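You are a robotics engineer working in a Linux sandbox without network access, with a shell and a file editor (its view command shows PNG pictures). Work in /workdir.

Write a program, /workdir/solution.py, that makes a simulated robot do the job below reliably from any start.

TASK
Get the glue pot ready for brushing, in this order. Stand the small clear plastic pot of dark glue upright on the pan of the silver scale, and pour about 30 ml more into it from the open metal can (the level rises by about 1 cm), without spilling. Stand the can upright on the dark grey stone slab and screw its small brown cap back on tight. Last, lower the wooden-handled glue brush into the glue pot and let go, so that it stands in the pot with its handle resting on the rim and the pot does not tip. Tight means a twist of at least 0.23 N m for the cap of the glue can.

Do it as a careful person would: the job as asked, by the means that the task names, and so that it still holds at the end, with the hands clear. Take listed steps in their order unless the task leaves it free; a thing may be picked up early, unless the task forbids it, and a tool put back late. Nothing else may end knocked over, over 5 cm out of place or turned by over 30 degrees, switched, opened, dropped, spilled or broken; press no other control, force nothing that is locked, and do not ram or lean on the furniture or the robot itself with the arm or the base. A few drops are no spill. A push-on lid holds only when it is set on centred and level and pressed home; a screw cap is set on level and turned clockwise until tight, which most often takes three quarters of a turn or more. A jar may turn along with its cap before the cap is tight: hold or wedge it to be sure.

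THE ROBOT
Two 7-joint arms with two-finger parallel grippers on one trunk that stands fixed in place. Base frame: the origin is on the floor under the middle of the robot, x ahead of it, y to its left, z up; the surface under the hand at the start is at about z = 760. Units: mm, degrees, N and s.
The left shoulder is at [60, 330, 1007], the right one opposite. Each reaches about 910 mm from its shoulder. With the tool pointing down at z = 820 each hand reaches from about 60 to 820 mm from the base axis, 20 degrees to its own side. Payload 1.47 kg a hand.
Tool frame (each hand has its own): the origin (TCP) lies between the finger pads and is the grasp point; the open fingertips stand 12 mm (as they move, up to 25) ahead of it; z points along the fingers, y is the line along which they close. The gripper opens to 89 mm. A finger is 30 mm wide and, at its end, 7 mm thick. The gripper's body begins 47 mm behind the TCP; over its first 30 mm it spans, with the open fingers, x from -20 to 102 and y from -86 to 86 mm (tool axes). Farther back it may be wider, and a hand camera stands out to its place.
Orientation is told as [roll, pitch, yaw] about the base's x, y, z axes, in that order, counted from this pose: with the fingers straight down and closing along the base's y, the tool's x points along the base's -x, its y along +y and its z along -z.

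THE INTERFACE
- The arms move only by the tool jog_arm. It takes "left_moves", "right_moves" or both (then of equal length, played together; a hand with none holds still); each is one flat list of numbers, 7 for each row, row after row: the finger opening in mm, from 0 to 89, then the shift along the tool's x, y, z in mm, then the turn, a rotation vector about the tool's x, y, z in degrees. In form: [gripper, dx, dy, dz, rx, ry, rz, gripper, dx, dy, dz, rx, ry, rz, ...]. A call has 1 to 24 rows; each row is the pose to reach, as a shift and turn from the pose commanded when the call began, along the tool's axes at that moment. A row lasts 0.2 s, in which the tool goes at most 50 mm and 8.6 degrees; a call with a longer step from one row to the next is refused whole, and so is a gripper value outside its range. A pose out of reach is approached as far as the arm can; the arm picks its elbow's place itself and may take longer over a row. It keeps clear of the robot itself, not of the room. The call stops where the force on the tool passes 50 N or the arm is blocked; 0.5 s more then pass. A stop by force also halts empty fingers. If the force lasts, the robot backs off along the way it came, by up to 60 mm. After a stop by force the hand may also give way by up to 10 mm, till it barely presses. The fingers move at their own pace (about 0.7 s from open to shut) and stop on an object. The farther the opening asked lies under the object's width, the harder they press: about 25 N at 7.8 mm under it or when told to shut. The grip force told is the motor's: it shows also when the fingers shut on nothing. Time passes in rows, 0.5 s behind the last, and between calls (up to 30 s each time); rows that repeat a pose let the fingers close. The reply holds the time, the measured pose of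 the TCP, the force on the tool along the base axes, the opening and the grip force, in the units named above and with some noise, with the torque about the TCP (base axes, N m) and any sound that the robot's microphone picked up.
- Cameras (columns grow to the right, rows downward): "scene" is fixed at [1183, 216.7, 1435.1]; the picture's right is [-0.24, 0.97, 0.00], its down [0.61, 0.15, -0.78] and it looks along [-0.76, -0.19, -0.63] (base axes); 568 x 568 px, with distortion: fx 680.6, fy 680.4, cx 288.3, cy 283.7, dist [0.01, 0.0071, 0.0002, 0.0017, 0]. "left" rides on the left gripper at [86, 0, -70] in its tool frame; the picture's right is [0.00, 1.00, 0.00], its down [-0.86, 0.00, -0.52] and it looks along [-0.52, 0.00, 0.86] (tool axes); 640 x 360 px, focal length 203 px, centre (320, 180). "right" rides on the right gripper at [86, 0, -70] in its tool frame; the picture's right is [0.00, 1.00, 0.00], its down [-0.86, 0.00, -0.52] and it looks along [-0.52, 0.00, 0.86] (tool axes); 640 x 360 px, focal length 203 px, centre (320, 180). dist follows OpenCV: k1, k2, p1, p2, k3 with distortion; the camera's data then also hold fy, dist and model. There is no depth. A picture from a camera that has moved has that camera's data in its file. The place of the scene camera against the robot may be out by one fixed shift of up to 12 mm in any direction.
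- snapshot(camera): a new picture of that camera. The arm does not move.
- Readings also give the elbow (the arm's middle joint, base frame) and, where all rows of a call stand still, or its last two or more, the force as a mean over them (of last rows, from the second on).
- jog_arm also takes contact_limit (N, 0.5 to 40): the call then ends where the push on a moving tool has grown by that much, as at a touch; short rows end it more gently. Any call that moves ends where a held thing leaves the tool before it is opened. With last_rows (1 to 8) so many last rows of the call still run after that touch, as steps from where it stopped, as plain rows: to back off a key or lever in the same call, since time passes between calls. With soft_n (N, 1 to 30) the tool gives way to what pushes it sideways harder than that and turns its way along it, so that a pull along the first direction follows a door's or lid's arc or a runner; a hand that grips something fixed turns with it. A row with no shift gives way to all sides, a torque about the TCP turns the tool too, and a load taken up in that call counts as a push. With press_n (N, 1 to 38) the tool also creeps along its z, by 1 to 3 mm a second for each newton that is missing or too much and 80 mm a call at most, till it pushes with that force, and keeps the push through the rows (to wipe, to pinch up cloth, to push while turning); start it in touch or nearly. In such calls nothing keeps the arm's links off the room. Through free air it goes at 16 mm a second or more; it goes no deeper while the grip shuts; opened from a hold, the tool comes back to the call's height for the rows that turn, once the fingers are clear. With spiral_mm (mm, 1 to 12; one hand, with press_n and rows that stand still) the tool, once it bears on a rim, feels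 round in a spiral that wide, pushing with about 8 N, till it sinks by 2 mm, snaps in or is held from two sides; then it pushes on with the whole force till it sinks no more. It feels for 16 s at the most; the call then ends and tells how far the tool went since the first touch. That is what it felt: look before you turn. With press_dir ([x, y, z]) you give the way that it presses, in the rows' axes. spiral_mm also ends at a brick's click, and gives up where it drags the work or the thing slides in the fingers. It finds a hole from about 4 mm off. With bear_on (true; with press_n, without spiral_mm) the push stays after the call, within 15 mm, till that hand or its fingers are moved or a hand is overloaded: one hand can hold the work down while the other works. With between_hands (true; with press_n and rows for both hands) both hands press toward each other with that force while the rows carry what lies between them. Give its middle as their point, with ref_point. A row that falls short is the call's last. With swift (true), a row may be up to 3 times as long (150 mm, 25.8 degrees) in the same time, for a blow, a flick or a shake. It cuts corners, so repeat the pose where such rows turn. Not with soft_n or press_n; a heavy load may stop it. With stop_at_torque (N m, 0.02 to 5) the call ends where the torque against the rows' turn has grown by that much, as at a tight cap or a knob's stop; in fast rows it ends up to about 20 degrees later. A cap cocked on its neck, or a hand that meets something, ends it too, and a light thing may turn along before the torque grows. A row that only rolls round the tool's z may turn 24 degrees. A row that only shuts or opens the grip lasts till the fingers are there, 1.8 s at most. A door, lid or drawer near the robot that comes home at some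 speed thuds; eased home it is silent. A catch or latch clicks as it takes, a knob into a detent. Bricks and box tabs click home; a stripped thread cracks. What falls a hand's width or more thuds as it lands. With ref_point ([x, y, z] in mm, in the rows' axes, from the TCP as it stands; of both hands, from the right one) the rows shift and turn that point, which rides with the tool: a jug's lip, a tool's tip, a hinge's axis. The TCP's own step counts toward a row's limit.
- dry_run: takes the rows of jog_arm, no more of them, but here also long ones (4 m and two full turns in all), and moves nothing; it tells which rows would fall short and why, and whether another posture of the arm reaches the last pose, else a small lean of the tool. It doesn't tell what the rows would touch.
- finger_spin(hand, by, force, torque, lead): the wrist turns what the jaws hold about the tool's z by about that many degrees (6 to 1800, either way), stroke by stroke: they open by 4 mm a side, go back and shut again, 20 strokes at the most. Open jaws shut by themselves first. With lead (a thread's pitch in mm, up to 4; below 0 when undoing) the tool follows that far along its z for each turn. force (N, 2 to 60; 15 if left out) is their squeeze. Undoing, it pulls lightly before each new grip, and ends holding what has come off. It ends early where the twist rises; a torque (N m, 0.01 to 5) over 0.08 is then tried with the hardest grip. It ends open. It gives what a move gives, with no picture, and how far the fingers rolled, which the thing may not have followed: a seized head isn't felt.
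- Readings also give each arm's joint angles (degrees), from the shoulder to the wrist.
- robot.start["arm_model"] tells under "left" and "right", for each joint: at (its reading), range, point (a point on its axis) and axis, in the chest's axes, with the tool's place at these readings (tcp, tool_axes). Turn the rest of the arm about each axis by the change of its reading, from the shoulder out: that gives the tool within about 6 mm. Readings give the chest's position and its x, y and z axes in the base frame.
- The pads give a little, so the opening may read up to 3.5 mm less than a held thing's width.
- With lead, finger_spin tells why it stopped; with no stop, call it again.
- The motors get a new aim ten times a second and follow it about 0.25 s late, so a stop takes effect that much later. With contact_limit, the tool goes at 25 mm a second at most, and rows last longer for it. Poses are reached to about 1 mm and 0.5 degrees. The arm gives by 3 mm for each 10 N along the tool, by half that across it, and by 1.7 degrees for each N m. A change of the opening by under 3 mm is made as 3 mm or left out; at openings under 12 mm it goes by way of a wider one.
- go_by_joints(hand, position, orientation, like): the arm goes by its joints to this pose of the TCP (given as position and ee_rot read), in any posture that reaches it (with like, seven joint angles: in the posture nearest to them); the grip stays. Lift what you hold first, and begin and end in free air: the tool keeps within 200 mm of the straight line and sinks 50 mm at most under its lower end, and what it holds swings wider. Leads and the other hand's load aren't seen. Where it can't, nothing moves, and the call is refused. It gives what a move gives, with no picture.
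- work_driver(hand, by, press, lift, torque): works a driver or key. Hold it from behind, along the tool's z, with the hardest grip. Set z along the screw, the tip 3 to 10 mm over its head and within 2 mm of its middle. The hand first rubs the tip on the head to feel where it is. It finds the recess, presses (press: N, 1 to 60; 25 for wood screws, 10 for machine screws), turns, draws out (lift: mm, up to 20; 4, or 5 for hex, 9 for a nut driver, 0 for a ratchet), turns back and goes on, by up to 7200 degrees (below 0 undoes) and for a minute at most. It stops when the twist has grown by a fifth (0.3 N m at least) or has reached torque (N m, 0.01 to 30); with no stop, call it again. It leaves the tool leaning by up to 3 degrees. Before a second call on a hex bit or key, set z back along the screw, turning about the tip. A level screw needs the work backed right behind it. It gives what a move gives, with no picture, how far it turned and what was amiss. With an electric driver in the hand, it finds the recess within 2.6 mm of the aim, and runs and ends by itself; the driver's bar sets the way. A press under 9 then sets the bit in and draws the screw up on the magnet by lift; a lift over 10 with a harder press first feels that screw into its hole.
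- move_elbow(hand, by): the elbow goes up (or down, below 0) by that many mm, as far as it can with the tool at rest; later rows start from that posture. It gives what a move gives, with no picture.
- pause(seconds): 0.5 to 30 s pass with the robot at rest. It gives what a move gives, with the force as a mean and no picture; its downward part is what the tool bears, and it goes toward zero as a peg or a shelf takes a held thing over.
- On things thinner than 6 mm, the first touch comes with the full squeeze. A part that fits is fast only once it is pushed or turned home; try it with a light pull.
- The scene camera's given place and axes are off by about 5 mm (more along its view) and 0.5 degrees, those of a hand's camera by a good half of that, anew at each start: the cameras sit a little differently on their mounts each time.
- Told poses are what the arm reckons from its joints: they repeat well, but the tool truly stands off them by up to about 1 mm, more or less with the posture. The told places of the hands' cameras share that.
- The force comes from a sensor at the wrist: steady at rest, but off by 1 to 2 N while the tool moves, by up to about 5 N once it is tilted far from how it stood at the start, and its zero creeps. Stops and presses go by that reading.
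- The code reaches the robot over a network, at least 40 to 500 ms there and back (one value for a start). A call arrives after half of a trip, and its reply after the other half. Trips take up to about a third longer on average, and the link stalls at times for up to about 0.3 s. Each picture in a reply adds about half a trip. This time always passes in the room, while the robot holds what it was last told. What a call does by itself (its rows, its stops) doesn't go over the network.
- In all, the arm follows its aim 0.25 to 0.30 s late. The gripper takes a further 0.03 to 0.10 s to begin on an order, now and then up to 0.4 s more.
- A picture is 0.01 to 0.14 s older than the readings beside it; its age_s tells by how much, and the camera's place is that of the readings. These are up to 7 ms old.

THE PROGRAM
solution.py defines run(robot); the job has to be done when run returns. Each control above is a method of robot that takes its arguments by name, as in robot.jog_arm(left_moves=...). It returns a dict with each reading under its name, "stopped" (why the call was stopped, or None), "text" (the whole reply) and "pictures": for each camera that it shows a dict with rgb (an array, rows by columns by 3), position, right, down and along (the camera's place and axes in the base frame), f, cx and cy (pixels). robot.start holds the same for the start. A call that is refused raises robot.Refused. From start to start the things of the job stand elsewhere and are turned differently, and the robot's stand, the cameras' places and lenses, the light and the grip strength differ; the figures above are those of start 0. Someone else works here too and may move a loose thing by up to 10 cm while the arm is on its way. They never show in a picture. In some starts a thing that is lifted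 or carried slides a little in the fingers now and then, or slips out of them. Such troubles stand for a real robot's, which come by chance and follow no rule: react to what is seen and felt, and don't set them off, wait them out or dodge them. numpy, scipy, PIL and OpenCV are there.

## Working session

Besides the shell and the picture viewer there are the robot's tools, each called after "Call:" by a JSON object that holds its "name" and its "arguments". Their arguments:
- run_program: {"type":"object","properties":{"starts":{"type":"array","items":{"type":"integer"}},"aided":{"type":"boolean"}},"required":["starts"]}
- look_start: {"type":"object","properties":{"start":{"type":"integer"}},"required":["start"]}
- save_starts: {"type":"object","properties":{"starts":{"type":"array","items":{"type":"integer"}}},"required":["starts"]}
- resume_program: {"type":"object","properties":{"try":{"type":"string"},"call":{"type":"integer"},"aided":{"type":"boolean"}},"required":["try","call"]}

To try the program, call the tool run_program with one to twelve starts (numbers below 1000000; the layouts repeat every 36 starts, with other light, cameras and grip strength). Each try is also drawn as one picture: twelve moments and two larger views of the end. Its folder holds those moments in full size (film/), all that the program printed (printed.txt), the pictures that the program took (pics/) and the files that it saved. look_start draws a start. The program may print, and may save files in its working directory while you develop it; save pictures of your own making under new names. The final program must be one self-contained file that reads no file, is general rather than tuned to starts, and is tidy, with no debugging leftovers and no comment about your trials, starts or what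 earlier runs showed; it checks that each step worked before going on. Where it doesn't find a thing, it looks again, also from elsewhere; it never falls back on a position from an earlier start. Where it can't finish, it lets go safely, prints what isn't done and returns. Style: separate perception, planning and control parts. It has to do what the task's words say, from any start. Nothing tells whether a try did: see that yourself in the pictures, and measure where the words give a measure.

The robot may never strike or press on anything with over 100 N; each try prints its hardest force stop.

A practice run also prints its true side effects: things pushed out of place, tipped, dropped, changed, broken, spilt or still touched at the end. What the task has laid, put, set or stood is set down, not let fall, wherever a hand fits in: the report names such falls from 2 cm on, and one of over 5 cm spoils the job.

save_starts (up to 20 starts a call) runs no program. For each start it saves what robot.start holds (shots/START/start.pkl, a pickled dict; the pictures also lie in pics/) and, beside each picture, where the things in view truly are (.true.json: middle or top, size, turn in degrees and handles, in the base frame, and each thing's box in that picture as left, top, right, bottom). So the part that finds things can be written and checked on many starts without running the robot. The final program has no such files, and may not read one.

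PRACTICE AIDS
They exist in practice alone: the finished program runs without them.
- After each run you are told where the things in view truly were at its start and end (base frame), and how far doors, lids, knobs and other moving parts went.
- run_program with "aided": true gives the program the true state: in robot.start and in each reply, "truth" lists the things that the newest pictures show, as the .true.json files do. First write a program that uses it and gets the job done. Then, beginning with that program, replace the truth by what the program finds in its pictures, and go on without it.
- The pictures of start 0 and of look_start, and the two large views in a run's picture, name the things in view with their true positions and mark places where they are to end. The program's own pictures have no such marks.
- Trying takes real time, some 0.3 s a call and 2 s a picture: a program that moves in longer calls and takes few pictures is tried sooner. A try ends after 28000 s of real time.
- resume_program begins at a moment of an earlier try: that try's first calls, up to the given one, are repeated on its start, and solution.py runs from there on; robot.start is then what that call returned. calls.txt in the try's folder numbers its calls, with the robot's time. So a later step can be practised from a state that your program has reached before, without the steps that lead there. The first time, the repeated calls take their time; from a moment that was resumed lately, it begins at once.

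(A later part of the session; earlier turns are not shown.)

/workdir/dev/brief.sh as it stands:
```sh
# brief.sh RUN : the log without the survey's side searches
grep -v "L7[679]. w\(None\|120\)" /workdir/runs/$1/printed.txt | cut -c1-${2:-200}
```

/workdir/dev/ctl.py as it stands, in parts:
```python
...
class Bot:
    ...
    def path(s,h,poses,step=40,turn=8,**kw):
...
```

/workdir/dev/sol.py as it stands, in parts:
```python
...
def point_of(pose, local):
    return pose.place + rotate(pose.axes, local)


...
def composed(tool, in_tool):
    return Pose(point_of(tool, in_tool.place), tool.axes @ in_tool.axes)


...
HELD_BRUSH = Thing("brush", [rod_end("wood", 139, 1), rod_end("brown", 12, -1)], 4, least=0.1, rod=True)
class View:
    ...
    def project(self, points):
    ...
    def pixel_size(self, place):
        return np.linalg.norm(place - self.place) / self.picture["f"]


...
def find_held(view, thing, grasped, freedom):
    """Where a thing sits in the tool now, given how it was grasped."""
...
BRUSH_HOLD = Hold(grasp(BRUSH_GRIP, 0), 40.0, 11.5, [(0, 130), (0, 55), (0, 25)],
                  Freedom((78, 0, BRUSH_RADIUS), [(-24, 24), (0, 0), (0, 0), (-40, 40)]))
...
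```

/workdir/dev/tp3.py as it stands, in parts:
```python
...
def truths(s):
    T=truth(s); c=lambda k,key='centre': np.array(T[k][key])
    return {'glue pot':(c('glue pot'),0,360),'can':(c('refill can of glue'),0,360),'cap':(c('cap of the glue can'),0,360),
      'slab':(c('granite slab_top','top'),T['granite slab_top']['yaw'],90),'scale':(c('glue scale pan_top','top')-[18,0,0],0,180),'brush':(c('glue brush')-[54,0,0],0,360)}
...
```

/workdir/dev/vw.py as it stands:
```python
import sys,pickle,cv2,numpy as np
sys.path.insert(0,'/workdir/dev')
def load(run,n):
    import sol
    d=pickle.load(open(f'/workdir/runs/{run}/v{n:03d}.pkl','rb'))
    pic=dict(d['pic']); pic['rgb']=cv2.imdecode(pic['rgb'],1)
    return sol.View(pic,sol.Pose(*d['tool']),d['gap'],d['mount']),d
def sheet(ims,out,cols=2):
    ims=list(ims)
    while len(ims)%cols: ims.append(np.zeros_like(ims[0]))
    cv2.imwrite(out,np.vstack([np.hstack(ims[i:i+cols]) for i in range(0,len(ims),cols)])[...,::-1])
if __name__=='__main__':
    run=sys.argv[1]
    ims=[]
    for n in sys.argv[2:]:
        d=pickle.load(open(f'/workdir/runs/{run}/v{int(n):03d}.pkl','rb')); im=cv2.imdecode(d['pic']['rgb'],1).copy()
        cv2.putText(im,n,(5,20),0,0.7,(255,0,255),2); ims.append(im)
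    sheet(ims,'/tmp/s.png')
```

```bash
cd /workdir; sh dev/brief.sh 017_start2 215 | sed -n '/STEP top_up/,+42p' | head -48; sh dev/brief.sh 017_start4 215 | sed -n '/STEP top_up/,+22p' | head -24
```

```text
STEP top_up real 58
   route leave room 37 q[  0 -16  59 135 -93  41 128]
   30 t38 go_ l [ 419.6  -65.3 1049.6] q[  2 -14  57 135 -94  42 127] F[ 0.5 -0.1 -0.4] Tz 0.03,-0.01 gap 89.0/0.0   
   31 t40 jog l [419.9 -65.2 910. ] q[   6   21   62  138 -118   75  143] F[ 0.4 -0.2 -0.3] Tz 0.03,-0.01 gap 89.0/0.1   
   v32 n1 L760 w48 can at [512.3 -81.9 843. ] err [-0.7  0.1  0. ] true tilt 0 yaw -48.0 az 0 score 0.86
   33 t41 jog l [458.3 -73.2 862.3] q[  11   33   52  133 -128   79  144] F[ 0.4  0.1 -0.6] Tz 0.0,0.0 gap 89.0/0.1   
   v34 n1 L760 w48 can at [510.7 -81.8 843. ] err [-2.3  0.2  0. ] true tilt 0 yaw -48.0 az 0 score 0.99
   35 t42 jog l [456.8 -73.7 841.2] q[  14   37   50  132 -130   82  146] F[ 0.7  0.1 -0.7] Tz -0.02,0.0 gap 89.0/0.0   
   36 t45 jog l [506.2 -80.7 840.5] q[  12   40   47  126 -134   77  143] F[ 0.4 -0.1 -0.7] Tz 0.03,0.0 gap 89.0/0.1 {'contact_limit': 5}  
   37 t46 pau l [505.9 -80.8 840.7] q[  12   40   47  126 -134   77  143] F[ 0.4 -0.1 -0.6] Tz 0.02,0.0 gap 89.0/0.0   
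   38 t48 jog l [506.  -80.8 840.7] q[  12   40   47  126 -134   77  143] F[ 0.4  0.  -0.7] Tz 0.04,0.0 gap 86.1/22.1   
   39 t49 jog l [506.  -80.7 869.9] q[  10   35   49  127 -131   74  141] F[ 0.6 -0.2 -4.5] Tz 0.03,0.0 gap 86.1/22.0   
   v40 HELD can at [514.7 -82.9 870.5] err [ 1.7  0.1 -1.5] true tilt 0 yaw -49.0 moved [-3.9  0.9  2.4] pivot [-0.   0.1 -0. ] score 0.78
   41 t51 pau l [506.  -80.9 869.8] q[  10   35   49  126 -131   74  141] F[ 0.4 -0.3 -4.5] Tz 0.03,0.0 gap 86.1/21.4   
   42 t53 jog l [502.2 -79.7 980.2] q[   0   17   59  127 -118   61  133] F[ 0.7 -0.4 -0.6] Tz 0.08,-0.01 gap 24.3/2.6  stopped in row 6 (left hand): the held thing left the tool; the commanded pose is now the measu
Setback: the can has left the fingers.
   43 t54 jog l [502.1 -79.9 980.1] q[   0   17   59  127 -118   61  133] F[ 0.5 -0.2 -0.5] Tz 0.04,-0.01 gap 89.0/0.1   
   44 t56 jog l [435.6 -68.9 997.4] q[  -1    0   64  135 -107   54  136] F[ 0.7 -0.1 -0.7] Tz 0.02,0.0 gap 89.0/0.1   
   45 t56 jog l [ 435.1  -69.2 1050.4] q[ -1 -11  59 133 -97  43 128] F[ 0.6  0.  -0.8] Tz 0.0,0.0 gap 89.0/0.0   
   route enter room 46 q[-92 -56  52  98  51 109 150]
   46 t61 go_ l [ 480.2  249.7 1160. ] q[-90 -54  53  98  49 107 151] F[ 0.1 -0.1 -0.3] Tz 0.01,-0.01 gap 89.0/0.0   
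STEP top_up real 116
   route leave room 41 q[  10   30   41   96 -121   41  116]
   49 t67 go_ l [ 644.  -127.3 1049.2] q[  10   30   40   96 -121   41  115] F[ 0.5 -0.1 -0.7] Tz 0.03,-0.01 gap 89.0/0.0   
   50 t68 jog l [ 643.3 -128.3  946.6] q[  13   38   37   98 -133   46  127] F[-0.2  0.5  8. ] Tz -0.04,-0.01 gap 89.0/0.1   
Setback: the left hand didn't get there: it fell short.
   51 t70 jog l [ 642.5 -125.1 1042.8] q[  11   30   39   97 -123   41  118] F[ 0.6  0.2 -0.9] Tz -0.02,-0.01 gap 89.0/0.0   
While clearing the hands: the left hand didn't get there: it fell short.
   route enter room 45 q[-93 -56  52  97  51 109 149]
   52 t74 go_ l [ 479.8  249.7 1159.5] q[-90 -55  52  98  49 107 150] F[ 0.1 -0.3 -0.3] Tz 0.01,-0.01 gap 89.0/0.1   
STEP top_up real 140
   route leave room 32 q[ 19  -7  46 132 -93  53 126]
   55 t80 go_ l [ 416.2  -71.  1049.8] q[ 17  -8  47 132 -93  53 126] F[ 0.4 -0.1 -0.4] Tz 0.04,-0.02 gap 89.0/0.1   
   56 t82 jog l [417.1 -70.7 909.7] q[  22   18   47  135 -111   74  144] F[ 0.4 -0.1 -0.6] Tz 0.03,-0.01 gap 89.0/0.0   
   v57 n1 L760 w48 can at [511.2 -80.2 843. ] err [ 0.2 -0.2  0. ] true tilt 0 yaw -50.0 az 0 score 0.86
   58 t83 jog l [455.9 -75.7 862.6] q[  24   30   42  130 -120   77  146] F[ 0.5 -0.3 -0.7] Tz 0.03,-0.01 gap 89.0/0.1   
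   v59 n1 L760 w48 can at [510.4 -80.6 843. ] err [-0.6 -0.6  0. ] true tilt 0 yaw -50.0 az 0 score 0.99
   60 t84 jog l [455.6 -75.8 840.2] q[  25   33   40  129 -122   79  148] F[ 0.7 -0.2 -0.3] Tz 0.03,-0.02 gap 89.0/0.1   
   61 t86 jog l [506.1 -79.6 839.4] q[  23   36   37  123 -127   74  146] F[ 0.5 -0.2 -0.6] Tz 0.06,-0.02 gap 89.0/0.1 {'contact_limit': 5}  
   62 t88 pau l [505.6 -79.9 839.6] q[  23   36   37  123 -127   74  146] F[ 0.5 -0.2 -0.6] Tz 0.05,-0.01 gap 89.0/0.0   
   63 t90 jog l [505.7 -79.6 839.7] q[  23   36   37  123 -127   74  146] F[ 0.5 -0.3 -0.4] Tz 0.1,-0.01 gap 85.1/21.8   
   64 t91 jog l [505.6 -79.7 869.6] q[  22   31   38  124 -124   72  143] F[ 0.6 -0.2 -4.5] Tz 0.03,-0.02 gap 85.1/22.1   
   v65 HELD can at [512.3 -81.2 871.4] err [ 1.3 -0.2 -1.6] true tilt 0 yaw -51.0 moved [-1.8  0.9  1.1] pivot [-0.   0.2 -0. ] score 0.79
STEP top_up real 63
   route leave room 32 q[  35  -16   21  141 -113   34  133]
   30 t40 go_ l [ 409.5  -52.3 1049.7] q[  36  -16   20  141 -113   34  134] F[-0.6 -0.5  2.2] Tz 0.13,0.0 gap 88.8/0.1   
   31 t42 jog l [408.6 -53.6 910.5] q[  38    5   23  145 -129   55  155] F[-0.7 -1.   1.5] Tz 0.19,0.02 gap 88.8/0.0   
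   v32 n1 L760 w48 can at [501.3 -89.7 843. ] err [0.3 0.3 0. ] true tilt 0 yaw 121.0 az 0 score 0.88
   33 t43 jog l [449.8 -70.5 863. ] q[  36   18   21  138 -137   60  158] F[-1.  -0.6  1.7] Tz 0.15,0.01 gap 88.8/0.1   
   v34 n1 L760 w48 can at [501.4 -90.3 843. ] err [ 0.4 -0.3  0. ] true tilt 0 yaw 121.0 az 0 score 0.97
   35 t44 jog l [450.4 -70.7 840.5] q[  37   23   21  137 -138   63  159] F[-1.  -0.8  1.7] Tz 0.19,0.0 gap 88.8/0.0   
   36 t47 jog l [497.1 -88.9 840.8] q[  35   28   19  128 -142   59  157] F[-1.  -0.7  1.6] Tz 0.18,0.0 gap 88.8/0.1 {'contact_limit': 5}  
   37 t49 pau l [496.7 -89.  840.7] q[  35   28   19  128 -142   58  157] F[-1.1 -0.5  1.6] Tz 0.16,0.01 gap 88.8/0.1   
   38 t50 jog l [497.  -88.5 840.8] q[  35   28   19  128 -142   59  157] F[-1.3  0.8  4.8] Tz 0.09,0.01 gap 85.6/27.6   
   39 t52 jog l [496.  -88.4 870. ] q[  34   23   20  129 -140   55  154] F[-1.2 -0.8 -1.6] Tz 0.16,0.01 gap 85.6/27.4   
   v40 HELD can at [501.9 -91.2 841.8] err [ 0.9 -0.2 -1.2] true tilt 0 yaw 118.0 moved [-2.   0.5 31.1] pivot [-0.   0.8 -0. ] score 0.62
Setback: the can has moved in the fingers.
   41 t54 jog l [496.4 -88.6 869.9] q[  34   23   20  129 -140   55  154] F[-1.3 -1.2 -1.7] Tz 0.22,0.01 gap 85.6/27.7 {'contact_limit': 4} stopped in row 3 (left hand): the force on the tool changed by as much as w
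   42 t55 jog l [496.4 -88.6 869.9] q[  34   23   20  129 -140   55  154] F[-1.3 -0.4  2. ] Tz 0.14,0.01 gap 88.8/0.0   
   43 t56 jog l [433.2 -64.6 888.6] q[  36   12   23  141 -133   57  156] F[-0.8 -0.5  2.1] Tz 0.15,0.01 gap 88.8/0.0   
   44 t58 jog l [ 433.   -64.4 1050.2] q[  32  -11   21  137 -115   34  134] F[-0.6 -0.5  2. ] Tz 0.13,0.01 gap 88.8/0.0   
   route enter room 45 q[-92 -55  52  97  50 109 150]
   45 t63 go_ l [ 480.3  249.9 1159.9] q[-90 -53  53  98  48 106 151] F[0.2 0.3 0.3] Tz -0.01,0.0 gap 88.8/0.1   
STEP top_up real 113
   route leave room 30 q[   8  -19   49  138 -101   33  131]
   48 t69 go_ l [ 406.7  -63.  1049.6] q[   9  -18   48  138 -101   34  131] F[-0.8 -0.6  1.5] Tz 0.13,0.01 gap 88.8/0.0   
```

View /workdir/runs/017_start2/film.png

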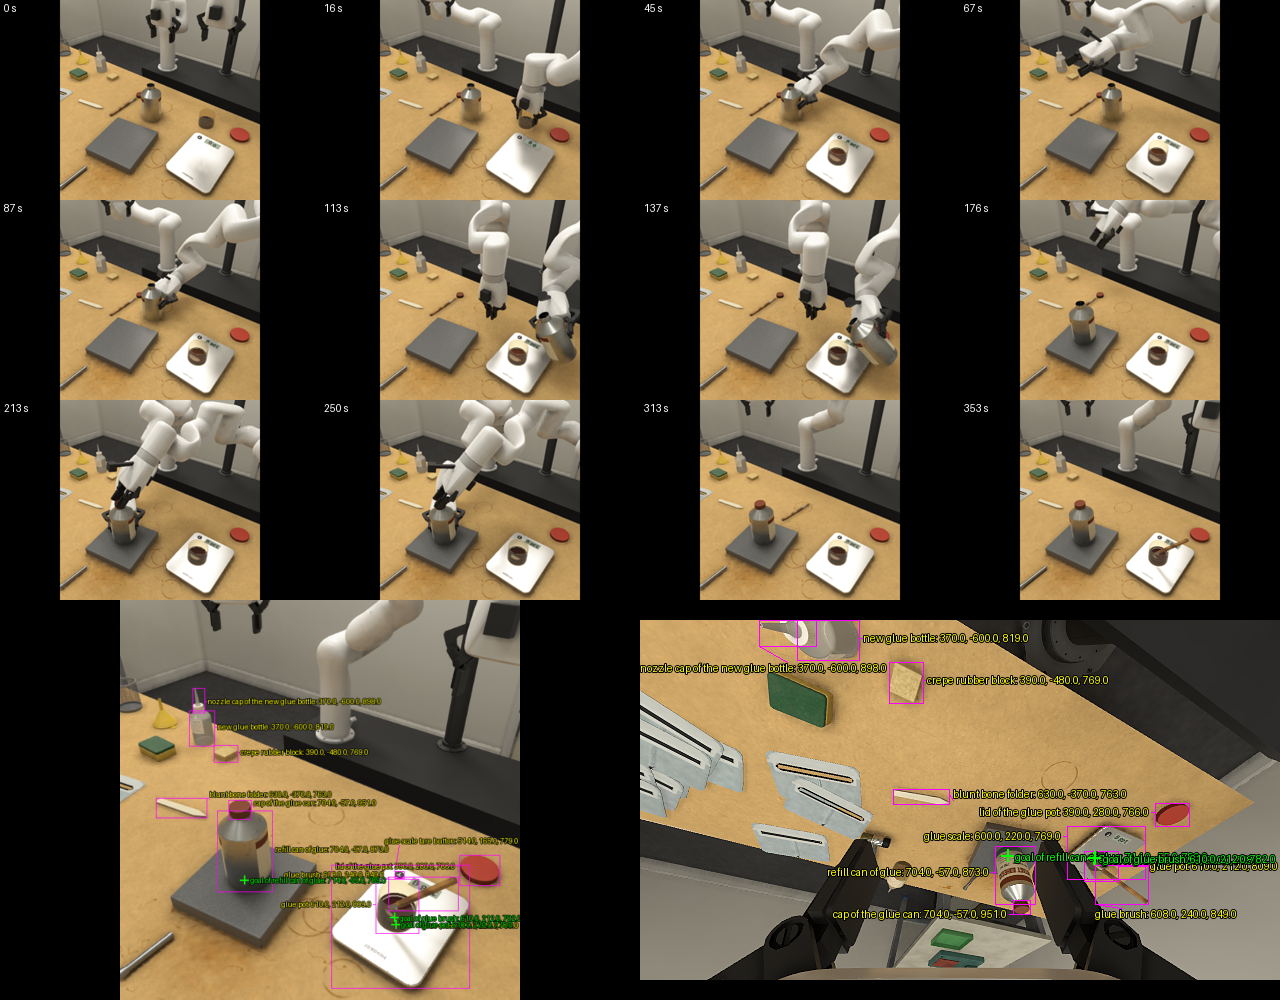

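```bash
cd /workdir; grep -h "v48 n\|v54 n" runs/017_start2/printed.txt | grep " can at" | cut -c1-160; for s in 6 7; do echo $s; grep -A14 "cap has left" runs/017_start$s/printed.txt | grep "^Setb" ; grep " cap at" runs/017_start$s/printed.txt | head -12 | cut -c1-160; done; for s in 2 5; do echo $s; grep " brush at" runs/017_start$s/printed.txt | cut -c1-160; done
```

```text
   v48 n2 L760 wNone can at [512.7 -78.1 843. ] err [1.7 1.9 0. ] true tilt 0 yaw -50.0 az 0 score 0.40
   v48 n2 L790 w120 can at [ 735.4 -152.1  873. ] err [224.4 -72.1  30. ] true tilt 0 yaw -50.0 az 0 score 0.41
   v54 n2 L760 wNone can at [511.5 -79.6 843. ] err [0.5 0.4 0. ] true tilt 0 yaw -50.0 az 0 score 0.41
   v54 n2 L790 w120 can at [ 732.1 -151.4  873. ] err [221.1 -71.4  30. ] true tilt 0 yaw -50.0 az 0 score 0.39
6
Setback: the cap has left the fingers.
Setback: the cap has left the fingers.
   v88 n2 L760 wNone cap at [ 432.9 -227.9  767.5] err [2.9 2.1 0.5] true tilt 0 yaw 90.0 az 0 score 0.89
   v88 n2 L778 w120 cap at [637.  210.4 785.5] err [207.  440.4  18.5] true tilt 0 yaw 90.0 az 0 score 0.35
   v92 n1 L760 w48 cap at [ 427.1 -230.1  767.5] err [-2.9 -0.1  0.5] true tilt 0 yaw 90.0 az 0 score 1.00
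   v94 n1 L760 w48 cap at [ 427.5 -230.3  767.5] err [-2.5 -0.3  0.5] true tilt 0 yaw 90.0 az 0 score 1.00
   v107 n2 L760 wNone cap at [500.5 -58.4 767.5] err [ 6.5 -3.4  0.5] true tilt 180 yaw 110.0 az 0 score 0.51
   v107 n2 L778 w120 cap at [636.7 212.1 785.5] err [142.7 267.1  18.5] true tilt 180 yaw 110.0 az 0 score 0.34
   v111 n1 L760 w48 cap at [495.4 -52.9 767.5] err [1.4 2.1 0.5] true tilt 180 yaw 110.0 az 0 score 0.97
   v113 n1 L760 w48 cap at [495.4 -53.  767.5] err [1.4 2.  0.5] true tilt 180 yaw 110.0 az 0 score 0.96
   v130 n1 L986 w48 cap at [652.3  -8.5 993.1] err [1.3 2.5 1.1] true tilt 175 yaw 135.0 az 0 score 0.81
   v154 n2 L760 wNone cap at [495.5 -59.6 767.5] err [ 1.5 -3.6  0.5] true tilt 180 yaw 107.0 az 0 score 0.50
   v154 n2 L778 w120 cap at [632.5 210.4 785.5] err [138.5 266.4  18.5] true tilt 180 yaw 107.0 az 0 score 0.35
   v158 n1 L760 w48 cap at [495.3 -54.2 767.5] err [1.3 1.8 0.5] true tilt 180 yaw 107.0 az 0 score 0.97
7
Setback: the cap has left the fingers.
   v97 n2 L760 wNone cap at [ 480.4 -232.1  767.5] err [ 0.4 -2.1  0.5] true tilt 0 yaw 90.0 az 0 score 0.86
   v97 n2 L778 w120 cap at [685.8 201.2 785.5] err [205.8 431.2  18.5] true tilt 0 yaw 90.0 az 0 score 0.30
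   v101 n1 L760 w48 cap at [ 480.7 -229.9  767.5] err [0.7 0.1 0.5] true tilt 0 yaw 90.0 az 0 score 1.00
   v103 n1 L760 w48 cap at [ 481.  -229.8  767.5] err [1.  0.2 0.5] true tilt 0 yaw 90.0 az 0 score 1.00
   v116 n2 L760 wNone cap at [612.1  54.4 767.5] err [ 2.1 -1.6  0.5] true tilt 180 yaw 54.0 az 0 score 0.42
   v116 n2 L778 w120 cap at [685.2 201.3 785.5] err [ 75.2 145.3  18.5] true tilt 180 yaw 54.0 az 0 score 0.31
   v120 n1 L760 w48 cap at [610.4  55.9 767.5] err [ 0.4 -0.1  0.5] true tilt 180 yaw 54.0 az 0 score 1.00
   v122 n1 L760 w48 cap at [610.3  55.6 767.5] err [ 0.3 -0.4  0.5] true tilt 180 yaw 54.0 az 0 score 0.98
   v139 n1 L985 w48 cap at [692.3 -11.5 992.4] err [ 1.3 -0.5 -0.6] true tilt 180 yaw 51.0 az 0 score 0.74
   v163 n2 L760 wNone cap at [609.4  52.5 767.5] err [ 2.4 -1.5  0.5] true tilt 180 yaw 64.0 az 0 score 0.42
   v163 n2 L778 w120 cap at [685.1 202.4 785.5] err [ 78.1 148.4  18.5] true tilt 180 yaw 64.0 az 0 score 0.32
   v167 n1 L760 w48 cap at [607.8  55.6 767.5] err [0.8 1.6 0.5] true tilt 180 yaw 64.0 az 0 score 1.00
2
   v116 n2 L760 wNone brush at [ 548.2 -229.1  765.5] err [3.2 0.9 0.5] true tilt 90 yaw 90.0 az 0 score 0.58
   v116 n2 L778 w120 brush at [485.9 222.9 783.5] err [-59.1 452.9  18.5] true tilt 90 yaw 90.0 az -97 score 0.26
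   v180 n2 L760 wNone brush at [ 549.1 -228.5  765.5] err [4.1 1.5 0.5] true tilt 90 yaw 90.0 az 1 score 0.57
   v180 n2 L778 w120 brush at [485.9 220.7 783.5] err [-59.1 450.7  18.5] true tilt 90 yaw 90.0 az -97 score 0.23
   v185 n1 L760 w48 brush at [ 544.8 -230.   765.5] err [-0.2 -0.   0.5] true tilt 90 yaw 90.0 az 2 score 0.50
   v187 n1 L760 w48 brush at [ 543.7 -228.8  765.5] err [-1.3  1.2  0.5] true tilt 90 yaw 90.0 az 2 score 0.51
   v202 n3 L760 wNone brush at [484.9 -80.2 765.5] err [4.9 0.8 0.5] true tilt 90 yaw 82.0 az -8 score 0.61
   v202 n3 L778 w120 brush at [485.  213.2 783.5] err [  5.  294.2  18.5] true tilt 90 yaw 82.0 az 97 score 0.29
   v202 n3 L790 w120 brush at [ 778.9 -124.8  795.5] err [298.9 -43.8  30.5] true tilt 90 yaw 82.0 az -116 score 0.25
   v207 n1 L760 w48 brush at [480.4 -81.3 765.5] err [ 0.4 -0.3  0.5] true tilt 90 yaw 82.0 az -6 score 0.50
   v209 n1 L760 w48 brush at [479.7 -79.6 765.5] err [-0.3  1.4  0.5] true tilt 90 yaw 82.0 az -6 score 0.52
   v217 HELD brush at [566.8 180.3 972.4] err [0.8 0.3 4.4] true tilt 154 yaw 122.0 moved [ 1.9  0.  -0.1] pivot [ 0.  -7.6  0. ] score 0.65
   v221 HELD brush at [598.4 258.3 956.8] err [-2.6 -0.7  1.8] true tilt 139 yaw 142.0 moved [ 2.2  0.  -0.1] pivot [ 0.  -4.2  0. ] score 0.55
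5
   v91 n2 L760 wNone brush at [ 601.1 -225.7  765.5] err [6.1 4.3 0.5] true tilt 90 yaw 90.0 az 1 score 0.49
   v91 n2 L778 w120 brush at [537.2 211.  783.5] err [-57.8 441.   18.5] true tilt 90 yaw 90.0 az 96 score 0.27
   v156 n2 L760 wNone brush at [ 601.7 -225.6  765.5] err [6.7 4.4 0.5] true tilt 90 yaw 90.0 az 1 score 0.51
   v156 n2 L778 w120 brush at [610.2 127.3 783.5] err [ 15.2 357.3  18.5] true tilt 90 yaw 90.0 az -15 score 0.22
   v161 n1 L760 w48 brush at [ 593.5 -228.   765.5] err [-1.5  2.   0.5] true tilt 90 yaw 90.0 az 2 score 0.51
   v163 n1 L760 w48 brush at [ 591.6 -226.8  765.5] err [-3.4  3.2  0.5] true tilt 90 yaw 90.0 az 2 score 0.52
   v177 n3 L760 wNone brush at [ 610.8 -221.5  765.5] err [1.8 5.5 0.5] true tilt 90 yaw 90.0 az 2 score 0.63
   v177 n3 L778 w120 brush at [533.1 213.8 783.5] err [-75.9 440.8  18.5] true tilt 90 yaw 90.0 az 97 score 0.31
   v177 n3 L790 w120 brush at [778.2 -80.  795.5] err [169.2 147.   30.5] true tilt 90 yaw 90.0 az 58 score 0.22
   v182 n1 L760 w48 brush at [ 607.7 -225.8  765.5] err [-1.3  1.2  0.5] true tilt 90 yaw 90.0 az 1 score 0.51
   v184 n1 L760 w48 brush at [ 605.1 -224.4  765.5] err [-3.9  2.6  0.5] true tilt 90 yaw 90.0 az 2 score 0.50
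   v192 HELD brush at [616.6 183.2 974.8] err [-2.4  1.2  0.8] true tilt 150 yaw 123.0 moved [-2. -0. -0.] pivot [-0.   0.9  0. ] score 0.51
   v196 HELD brush at [703.  176.1 960. ] err [-1.   1.1  1. ] true tilt 141 yaw 106.0 moved [-2. -0. -0.] pivot [-0.   0.4  0. ] score 0.51
```

```bash
cd /workdir; sh dev/brief.sh 017_start7 215 | sed -n '/STEP top_up/,+22p' | tail -14; sh dev/brief.sh 017_start3 215 | sed -n '/STEP cap_can/,+12p' | head -14;  sh dev/brief.sh 017_start3 215 | sed -n '/STEP stand_brush/,+32p' | head -34 | tail -22; grep -h "v9[45] n" runs/017_start3/printed.txt | cut -c1-150
```

```text
   37 t57 pau l [492.7 -50.6 840.7] q[  24   30   33  131 -129   71  151] F[-0.7  0.3  1.6] Tz -0.06,0.0 gap 88.8/0.0   
   38 t59 jog l [493.5 -50.3 840.5] q[  24   30   33  131 -129   71  151] F[-0.2  0.6  1. ] Tz -0.07,0.01 gap 84.5/28.0   
   39 t61 jog l [492.6 -49.8 869.6] q[  23   24   34  132 -127   67  149] F[ 0.1  0.4 -4. ] Tz -0.05,0.01 gap 84.5/27.9   
   v40 HELD can at [498.7 -50.7 870.7] err [ 0.7  0.3 -1.3] true tilt 0 yaw 40.0 moved [-1.1  0.1  1.8] pivot [-0.   1.4 -0. ] score 0.76
   41 t63 pau l [492.8 -50.2 870. ] q[  23   24   34  132 -127   67  149] F[ 0.   0.4 -4.1] Tz -0.04,0.01 gap 84.5/28.0   
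   42 t65 jog l [492.1 -49.8 982. ] q[  19    6   36  132 -116   54  139] F[ 0.1  0.2 -4. ] Tz -0.02,0.01 gap 84.5/27.8   
   v43 HELD can at [493.6 -50.2 984. ] err [-3.4  0.8 -0. ] true tilt 1 yaw 40.0 moved [3.5 0.2 1. ] pivot [-0.   2.6 -0. ] score 0.77
   WEIGHT 5.699999999999999 az 16.013610340892104 brink 78.03491998588738
   46 t71 jog l [631.5 302.8 982.2] q[  -3    1   12  136 -140   41  154] F[-0.6  0.6 -3.8] Tz -0.09,0.0 gap 84.5/28.1   
   v47 HELD can at [638.2 304.8 983.5] err [ 2.2  0.8 -0.5] true tilt 2 yaw 64.0 moved [-2.  -0.1  1.9] pivot [-0.   1.2 -0. ] score 0.80
   route look room 47 q[  44   24   -8   71    3   84 -141]
   48 t76 go_ r [ 533.2   32.2 1049.8] q[  42   24   -6   72    2   84 -141] F[0.1 0.2 0. ] Tz -0.05,0.0 gap 88.8/0.1   
   49 t77 jog r [ 533.4   32.2 1050.1] q[  42   24   -6   72    2   84 -141] F[ 0.1  0.1 -0.1] Tz -0.07,0.0 gap 13.5/0.1   
   50 t80 jog r [584.7  39.8 865.8] q[  38   39   -4   79    2   62 -143] F[0.  0.2 0. ] Tz -0.06,0.01 gap 13.5/0.0   
STEP cap_can real 406
Setback: no way for the arm with room enough.
   route enter room 42 q[ -33   81  150   94  -82  145 -113]
   98 t143 go_ l [ 479.8  249.9 1160.3] q[ -52   67  135   95  -64  124 -121] F[0.2 0.3 0. ] Tz 0.0,0.01 gap 88.7/0.0   
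   route enter room 49 q[ 105  -78  -35  110  -54  129 -150]
   99 t145 go_ r [ 390.6 -369.6 1140.3] q[  96  -72  -38  111  -49  121 -156] F[ 0.5 -0.1  0. ] Tz 0.0,-0.01 gap 88.4/0.0   
STEP cap_can real 429
   route leave room 21 q[ -7  65  98  95 -94  64  46]
  102 t157 go_ l [ 479.5 -222.5 1049.7] q[ -7  62  95  95 -91  60  46] F[-0.1  0.3  0.2] Tz 0.01,-0.01 gap 88.7/0.2   
  103 t158 jog l [ 479.9 -222.  1049.9] q[ -7  62  95  95 -90  60  46] F[0.3 0.  0.3] Tz 0.0,0.0 gap 54.7/0.0   
  104 t160 jog l [ 478.8 -222.8  900.8] q[  -7   70   82  102 -106   50   58] F[-0.4  0.1  0.1] Tz 0.03,0.01 gap 54.7/0.1   
   v105 n1 L760 w48 cap at [ 480.7 -230.4  767.5] err [ 0.7 -0.4  0.5] true tilt 0 yaw 90.0 az 0 score 1.00
  106 t161 jog l [ 476.4 -227.2  835.7] q[  -4   74   76  101 -114   47   62] F[-0.4  0.1 -0.3] Tz 0.04,0.0 gap 54.7/0.1   
  176 t280 jog r [ 614.9 -226.5  786.4] q[ 36  35 -28 105  22  46  -6] F[ 0.2  0.5 -0.2] Tz 0.0,0.0 gap 11.9/26.8   
  177 t282 jog r [ 614.3 -226.5  811.6] q[ 36  32 -29 104  20  49  -4] F[ 0.4  0.1 -0.2] Tz 0.0,0.0 gap 11.9/27.6   
  178 t283 jog r [ 623.2 -224.4  831.9] q[ 36  32 -30 102  20  52  -2] F[ 0.1  0.3 -0.6] Tz 0.0,0.0 gap 11.9/26.2   
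  179 t286 jog r [530.1 -23.1 832.3] q[ 55  28 -25 105  15  50  11] F[ 0.4  0.  -0.5] Tz 0.0,0.0 gap 11.9/27.2   
  180 t289 jog r [ 605.8  173.7 1006.2] q[ 50  29  -7 104   9 -13  -4] F[ 0.4 -2.6  1.5] Tz 0.0,0.28 gap 11.9/27.3   
   v181 HELD brush at [611.4 178.5 978. ] err [-1.6 -0.5 -0. ] true tilt 150 yaw 130.0 moved [-3.6 -0.  -0.1] pivot [-0.   1.5  0. ] score 0.64
   route leave room 45 q[ 52  49 -10  87 -10 -33 -21]
  184 t292 jog r [611.3 258.5 983.2] q[ 51  49 -10  87 -10 -32 -21] F[ 1.6 -2.3  1.8] Tz 0.0,0.38 gap 11.9/27.4   
   v185 HELD brush at [633.5 279.3 971.7] err [ 3.5 15.3  9.7] true tilt 142 yaw 149.0 moved [-4.8 -0.   5.3] pivot [  0.  -27.8   0. ] score 0.55
Setback: the brush has moved in the fingers.
  186 t296 jog r [ 601.6  171.1 1008.4] q[ 54  32 -15  79  10  39  -2] F[ 0.2 -1.   0.7] Tz 0.0,0.07 gap 11.9/26.8   
  187 t300 jog r [524.9 -24.  838.1] q[ 38  49 -14  66  17  93  10] F[ 1.2  1.3 -1. ] Tz 0.01,0.07 gap 11.9/27.0   
  188 t304 jog r [ 618.2 -224.2  836.9] q[ 19  55 -20  57  18  98   1] F[ 1.1  1.7 -1.1] Tz 0.0,0.11 gap 11.9/26.8   
  189 t305 jog r [ 609.8 -227.   817.7] q[ 20  53 -20  63  18  94  -1] F[ 1.2  1.6 -1.2] Tz 0.0,0.11 gap 11.9/27.4   
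  190 t306 jog r [ 610.  -227.2  813.4] q[ 20  54 -20  63  18  94  -1] F[ 1.   1.7 -1. ] Tz 0.0,0.11 gap 11.9/26.9 {'contact_limit': 4} stopped in row 3 (right hand): the force on the tool changed by as much as was 
  191 t307 jog r [ 610.  -227.3  813.3] q[ 20  54 -20  63  18  94  -1] F[ 0.9  1.4 -1.1] Tz 0.0,0.09 gap 40.1/0.0   
  192 t308 jog r [ 642.  -226.2  875.8] q[ 12  68 -17  25  18 115   4] F[ 1.1  2.  -1. ] Tz 0.0,0.12 gap 40.1/0.1   
  193 t310 jog r [ 544.1 -241.3 1049.5] q[ 17  31 -14  61   9 117   4] F[ 1.1  1.6 -1.9] Tz 0.0,0.11 gap 40.1/0.2   
  194 t312 jog r [ 543.4 -240.9 1050.1] q[ 17  31 -14  61   9 117   4] F[ 1.   1.7 -1.2] Tz 0.0,0.12 gap 88.7/0.1   
   route enter room 47 q[-86 -52  41 114  37 106 108]
  195 t315 go_ r [ 390.1 -370.2 1138.9] q[-84 -50  40 114  36 104 110] F[ 0.  -0.1  0.1] Tz 0.0,0.0 gap 88.7/0.0   
STEP stand_brush real 721
   v95 n4 L760 wNone can at [764.3 -44.1 843. ] err [ 33.3 -12.1 -30. ] true tilt 0 yaw 24.0 az 0 score 0.51
   v95 n4 L778 w120 can at [569.8 225.9 861. ] err [-161.2  257.9  -12. ] true tilt 0 yaw 24.0 az 0 score 0.20
   v95 n4 L790 w120 can at [724.9 -25.9 873. ] err [-6.1  6.1  0. ] true tilt 0 yaw 24.0 az 0 score 0.56
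   v95 n2 L760 wNone cap at [ 481.5 -225.9  767.5] err [1.5 4.1 0.5] true tilt 0 yaw 90.0 az 0 score 0.76
   v95 n2 L778 w120 cap at [672.6 212.5 785.5] err [192.6 442.5  18.5] true tilt 0 yaw 90.0 az 0 score 0.36
   v95 n2 L760 wNone brush at [ 600.7 -225.3  765.5] err [5.7 4.7 0.5] true tilt 90 yaw 90.0 az 0 score 0.42
```

```bash
cd /workdir; cat > /tmp/a.py <<'E'
import sys,re; sys.path.insert(0,'/workdir/dev')
import vw,cv2,numpy as np,sol
from sol import *
ims=[]
for run,ns in [('017_start6',(92,94,106,107,111,113)),('017_start7',(101,103,115,116,120,122))]:
  for n in ns:
    v,d=vw.load(run,n)
    c=np.array(d['truth']['cap of the glue can']['centre'])
    q=np.int32(v.project(c)); h=int(45/v.pixel_size(c))
    im=cv2.copyMakeBorder(v.picture['rgb'],200,200,200,200,0)[q[1]+200-h:q[1]+200+h,q[0]+200-h:q[0]+200+h]
    im=cv2.resize(im,(280,280),interpolation=cv2.INTER_CUBIC); cv2.putText(im,str(n),(5,20),0,0.7,(255,0,255),2); ims.append(im)
vw.sheet(ims,'/tmp/s.png',6)
E
python /tmp/a.py
```

```text
(no output)
```

View /tmp/s.png

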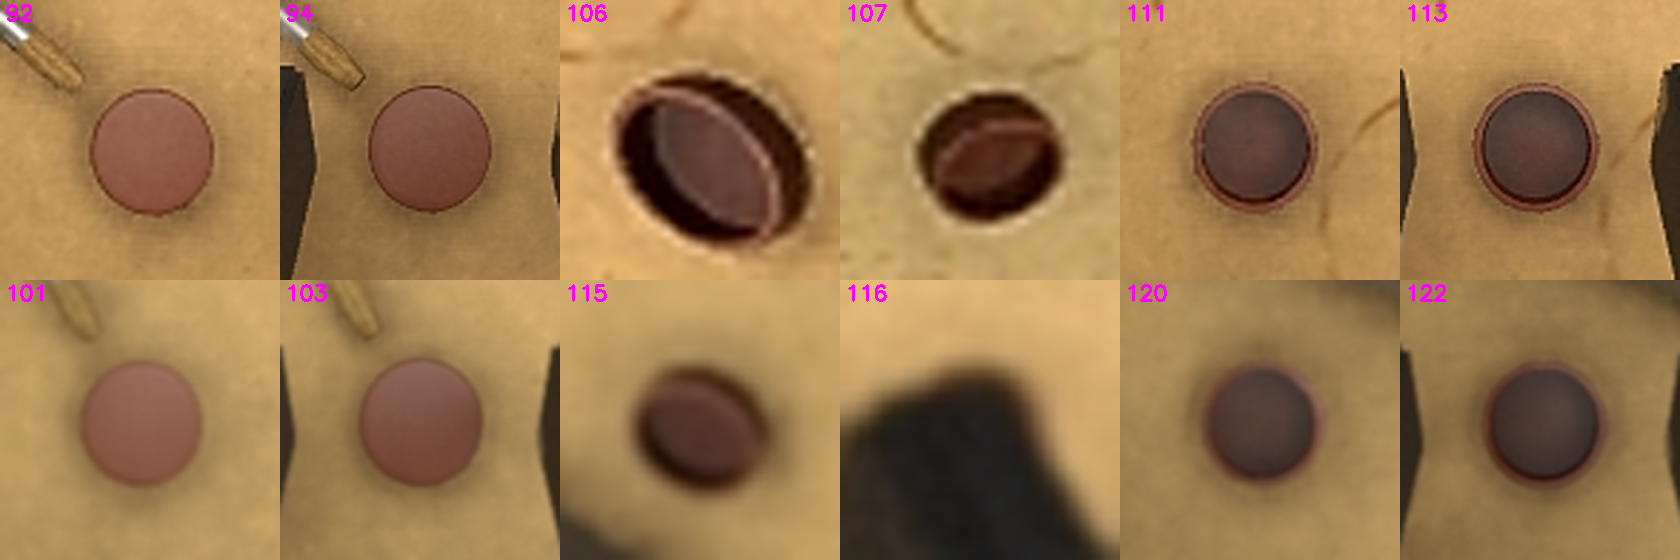

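```bash
cd /workdir; sh dev/brief.sh 017_start7 215 | sed -n '/STEP top_up/,+9p' | head -10; cat > /tmp/a.py <<'E'
import sys,re; sys.path.insert(0,'/workdir/dev')
import vw,cv2,numpy as np,sol
from sol import *
ims=[]
for run,n in [('017_start3',181),('017_start3',185),('017_start3',218),('017_start5',196)]:
    v,d=vw.load(run,n)
    s=find_held(v,HELD_BRUSH,BRUSH_HOLD.in_tool,BRUSH_HOLD.freedom)
    for im in (v.picture['rgb'],np.uint8(np.nan_to_num(v.cues['wood'])*255)[...,None].repeat(3,2),np.uint8(np.nan_to_num(v.cues['brown'])*255)[...,None].repeat(3,2)):
        im=cv2.resize(im,None,fx=3,fy=3,interpolation=cv2.INTER_CUBIC)
        for P,col in ((s.pose,(0,255,0)),(BRUSH_HOLD.in_tool,(255,0,255))):
            for x in (-31,12,139):
                q=v.project(point_of(composed(v.tool,P),[x,0,5.5])); cv2.circle(im,tuple(np.int32(q*3+1)),4,col,1)
        ims.append(im[:,870:1050])
vw.sheet(ims,'/tmp/s.png',12)
E
python /tmp/a.py
```

```text
STEP top_up real 73
   route leave room 35 q[ 24 -17  37 141 -94  44 127]
   30 t48 go_ l [ 403.6  -35.9 1050. ] q[ 25 -17  36 141 -94  44 127] F[0.  0.5 0.5] Tz -0.06,0.01 gap 88.8/0.0   
   31 t50 jog l [403.8 -36.9 910.1] q[  25    9   42  143 -112   67  148] F[0.4 0.1 0.7] Tz -0.02,0.01 gap 88.8/0.1   
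   v32 n1 L760 w48 can at [498.  -50.1 843. ] err [ 1.  -0.1  0. ] true tilt 0 yaw 41.0 az 0 score 0.74
   33 t51 jog l [444.1 -42.8 861.5] q[  25   22   37  138 -122   72  152] F[-0.4 -0.1  1. ] Tz 0.02,0.01 gap 88.8/0.1   
   v34 n1 L760 w48 can at [497.5 -51.1 843. ] err [ 0.5 -1.1  0. ] true tilt 0 yaw 41.0 az 0 score 0.79
   35 t53 jog l [443.9 -44.2 840.5] q[  27   26   36  137 -124   75  153] F[-0.1  0.6  0.7] Tz -0.07,0.01 gap 88.8/0.1   
   36 t56 jog l [492.7 -50.8 840.9] q[  24   30   33  131 -129   71  151] F[-1.2  0.7  2. ] Tz -0.06,0.0 gap 88.8/0.1 {'contact_limit': 5}  
   37 t57 pau l [492.7 -50.6 840.7] q[  24   30   33  131 -129   71  151] F[-0.7  0.3  1.6] Tz -0.06,0.0 gap 88.8/0.0   
```

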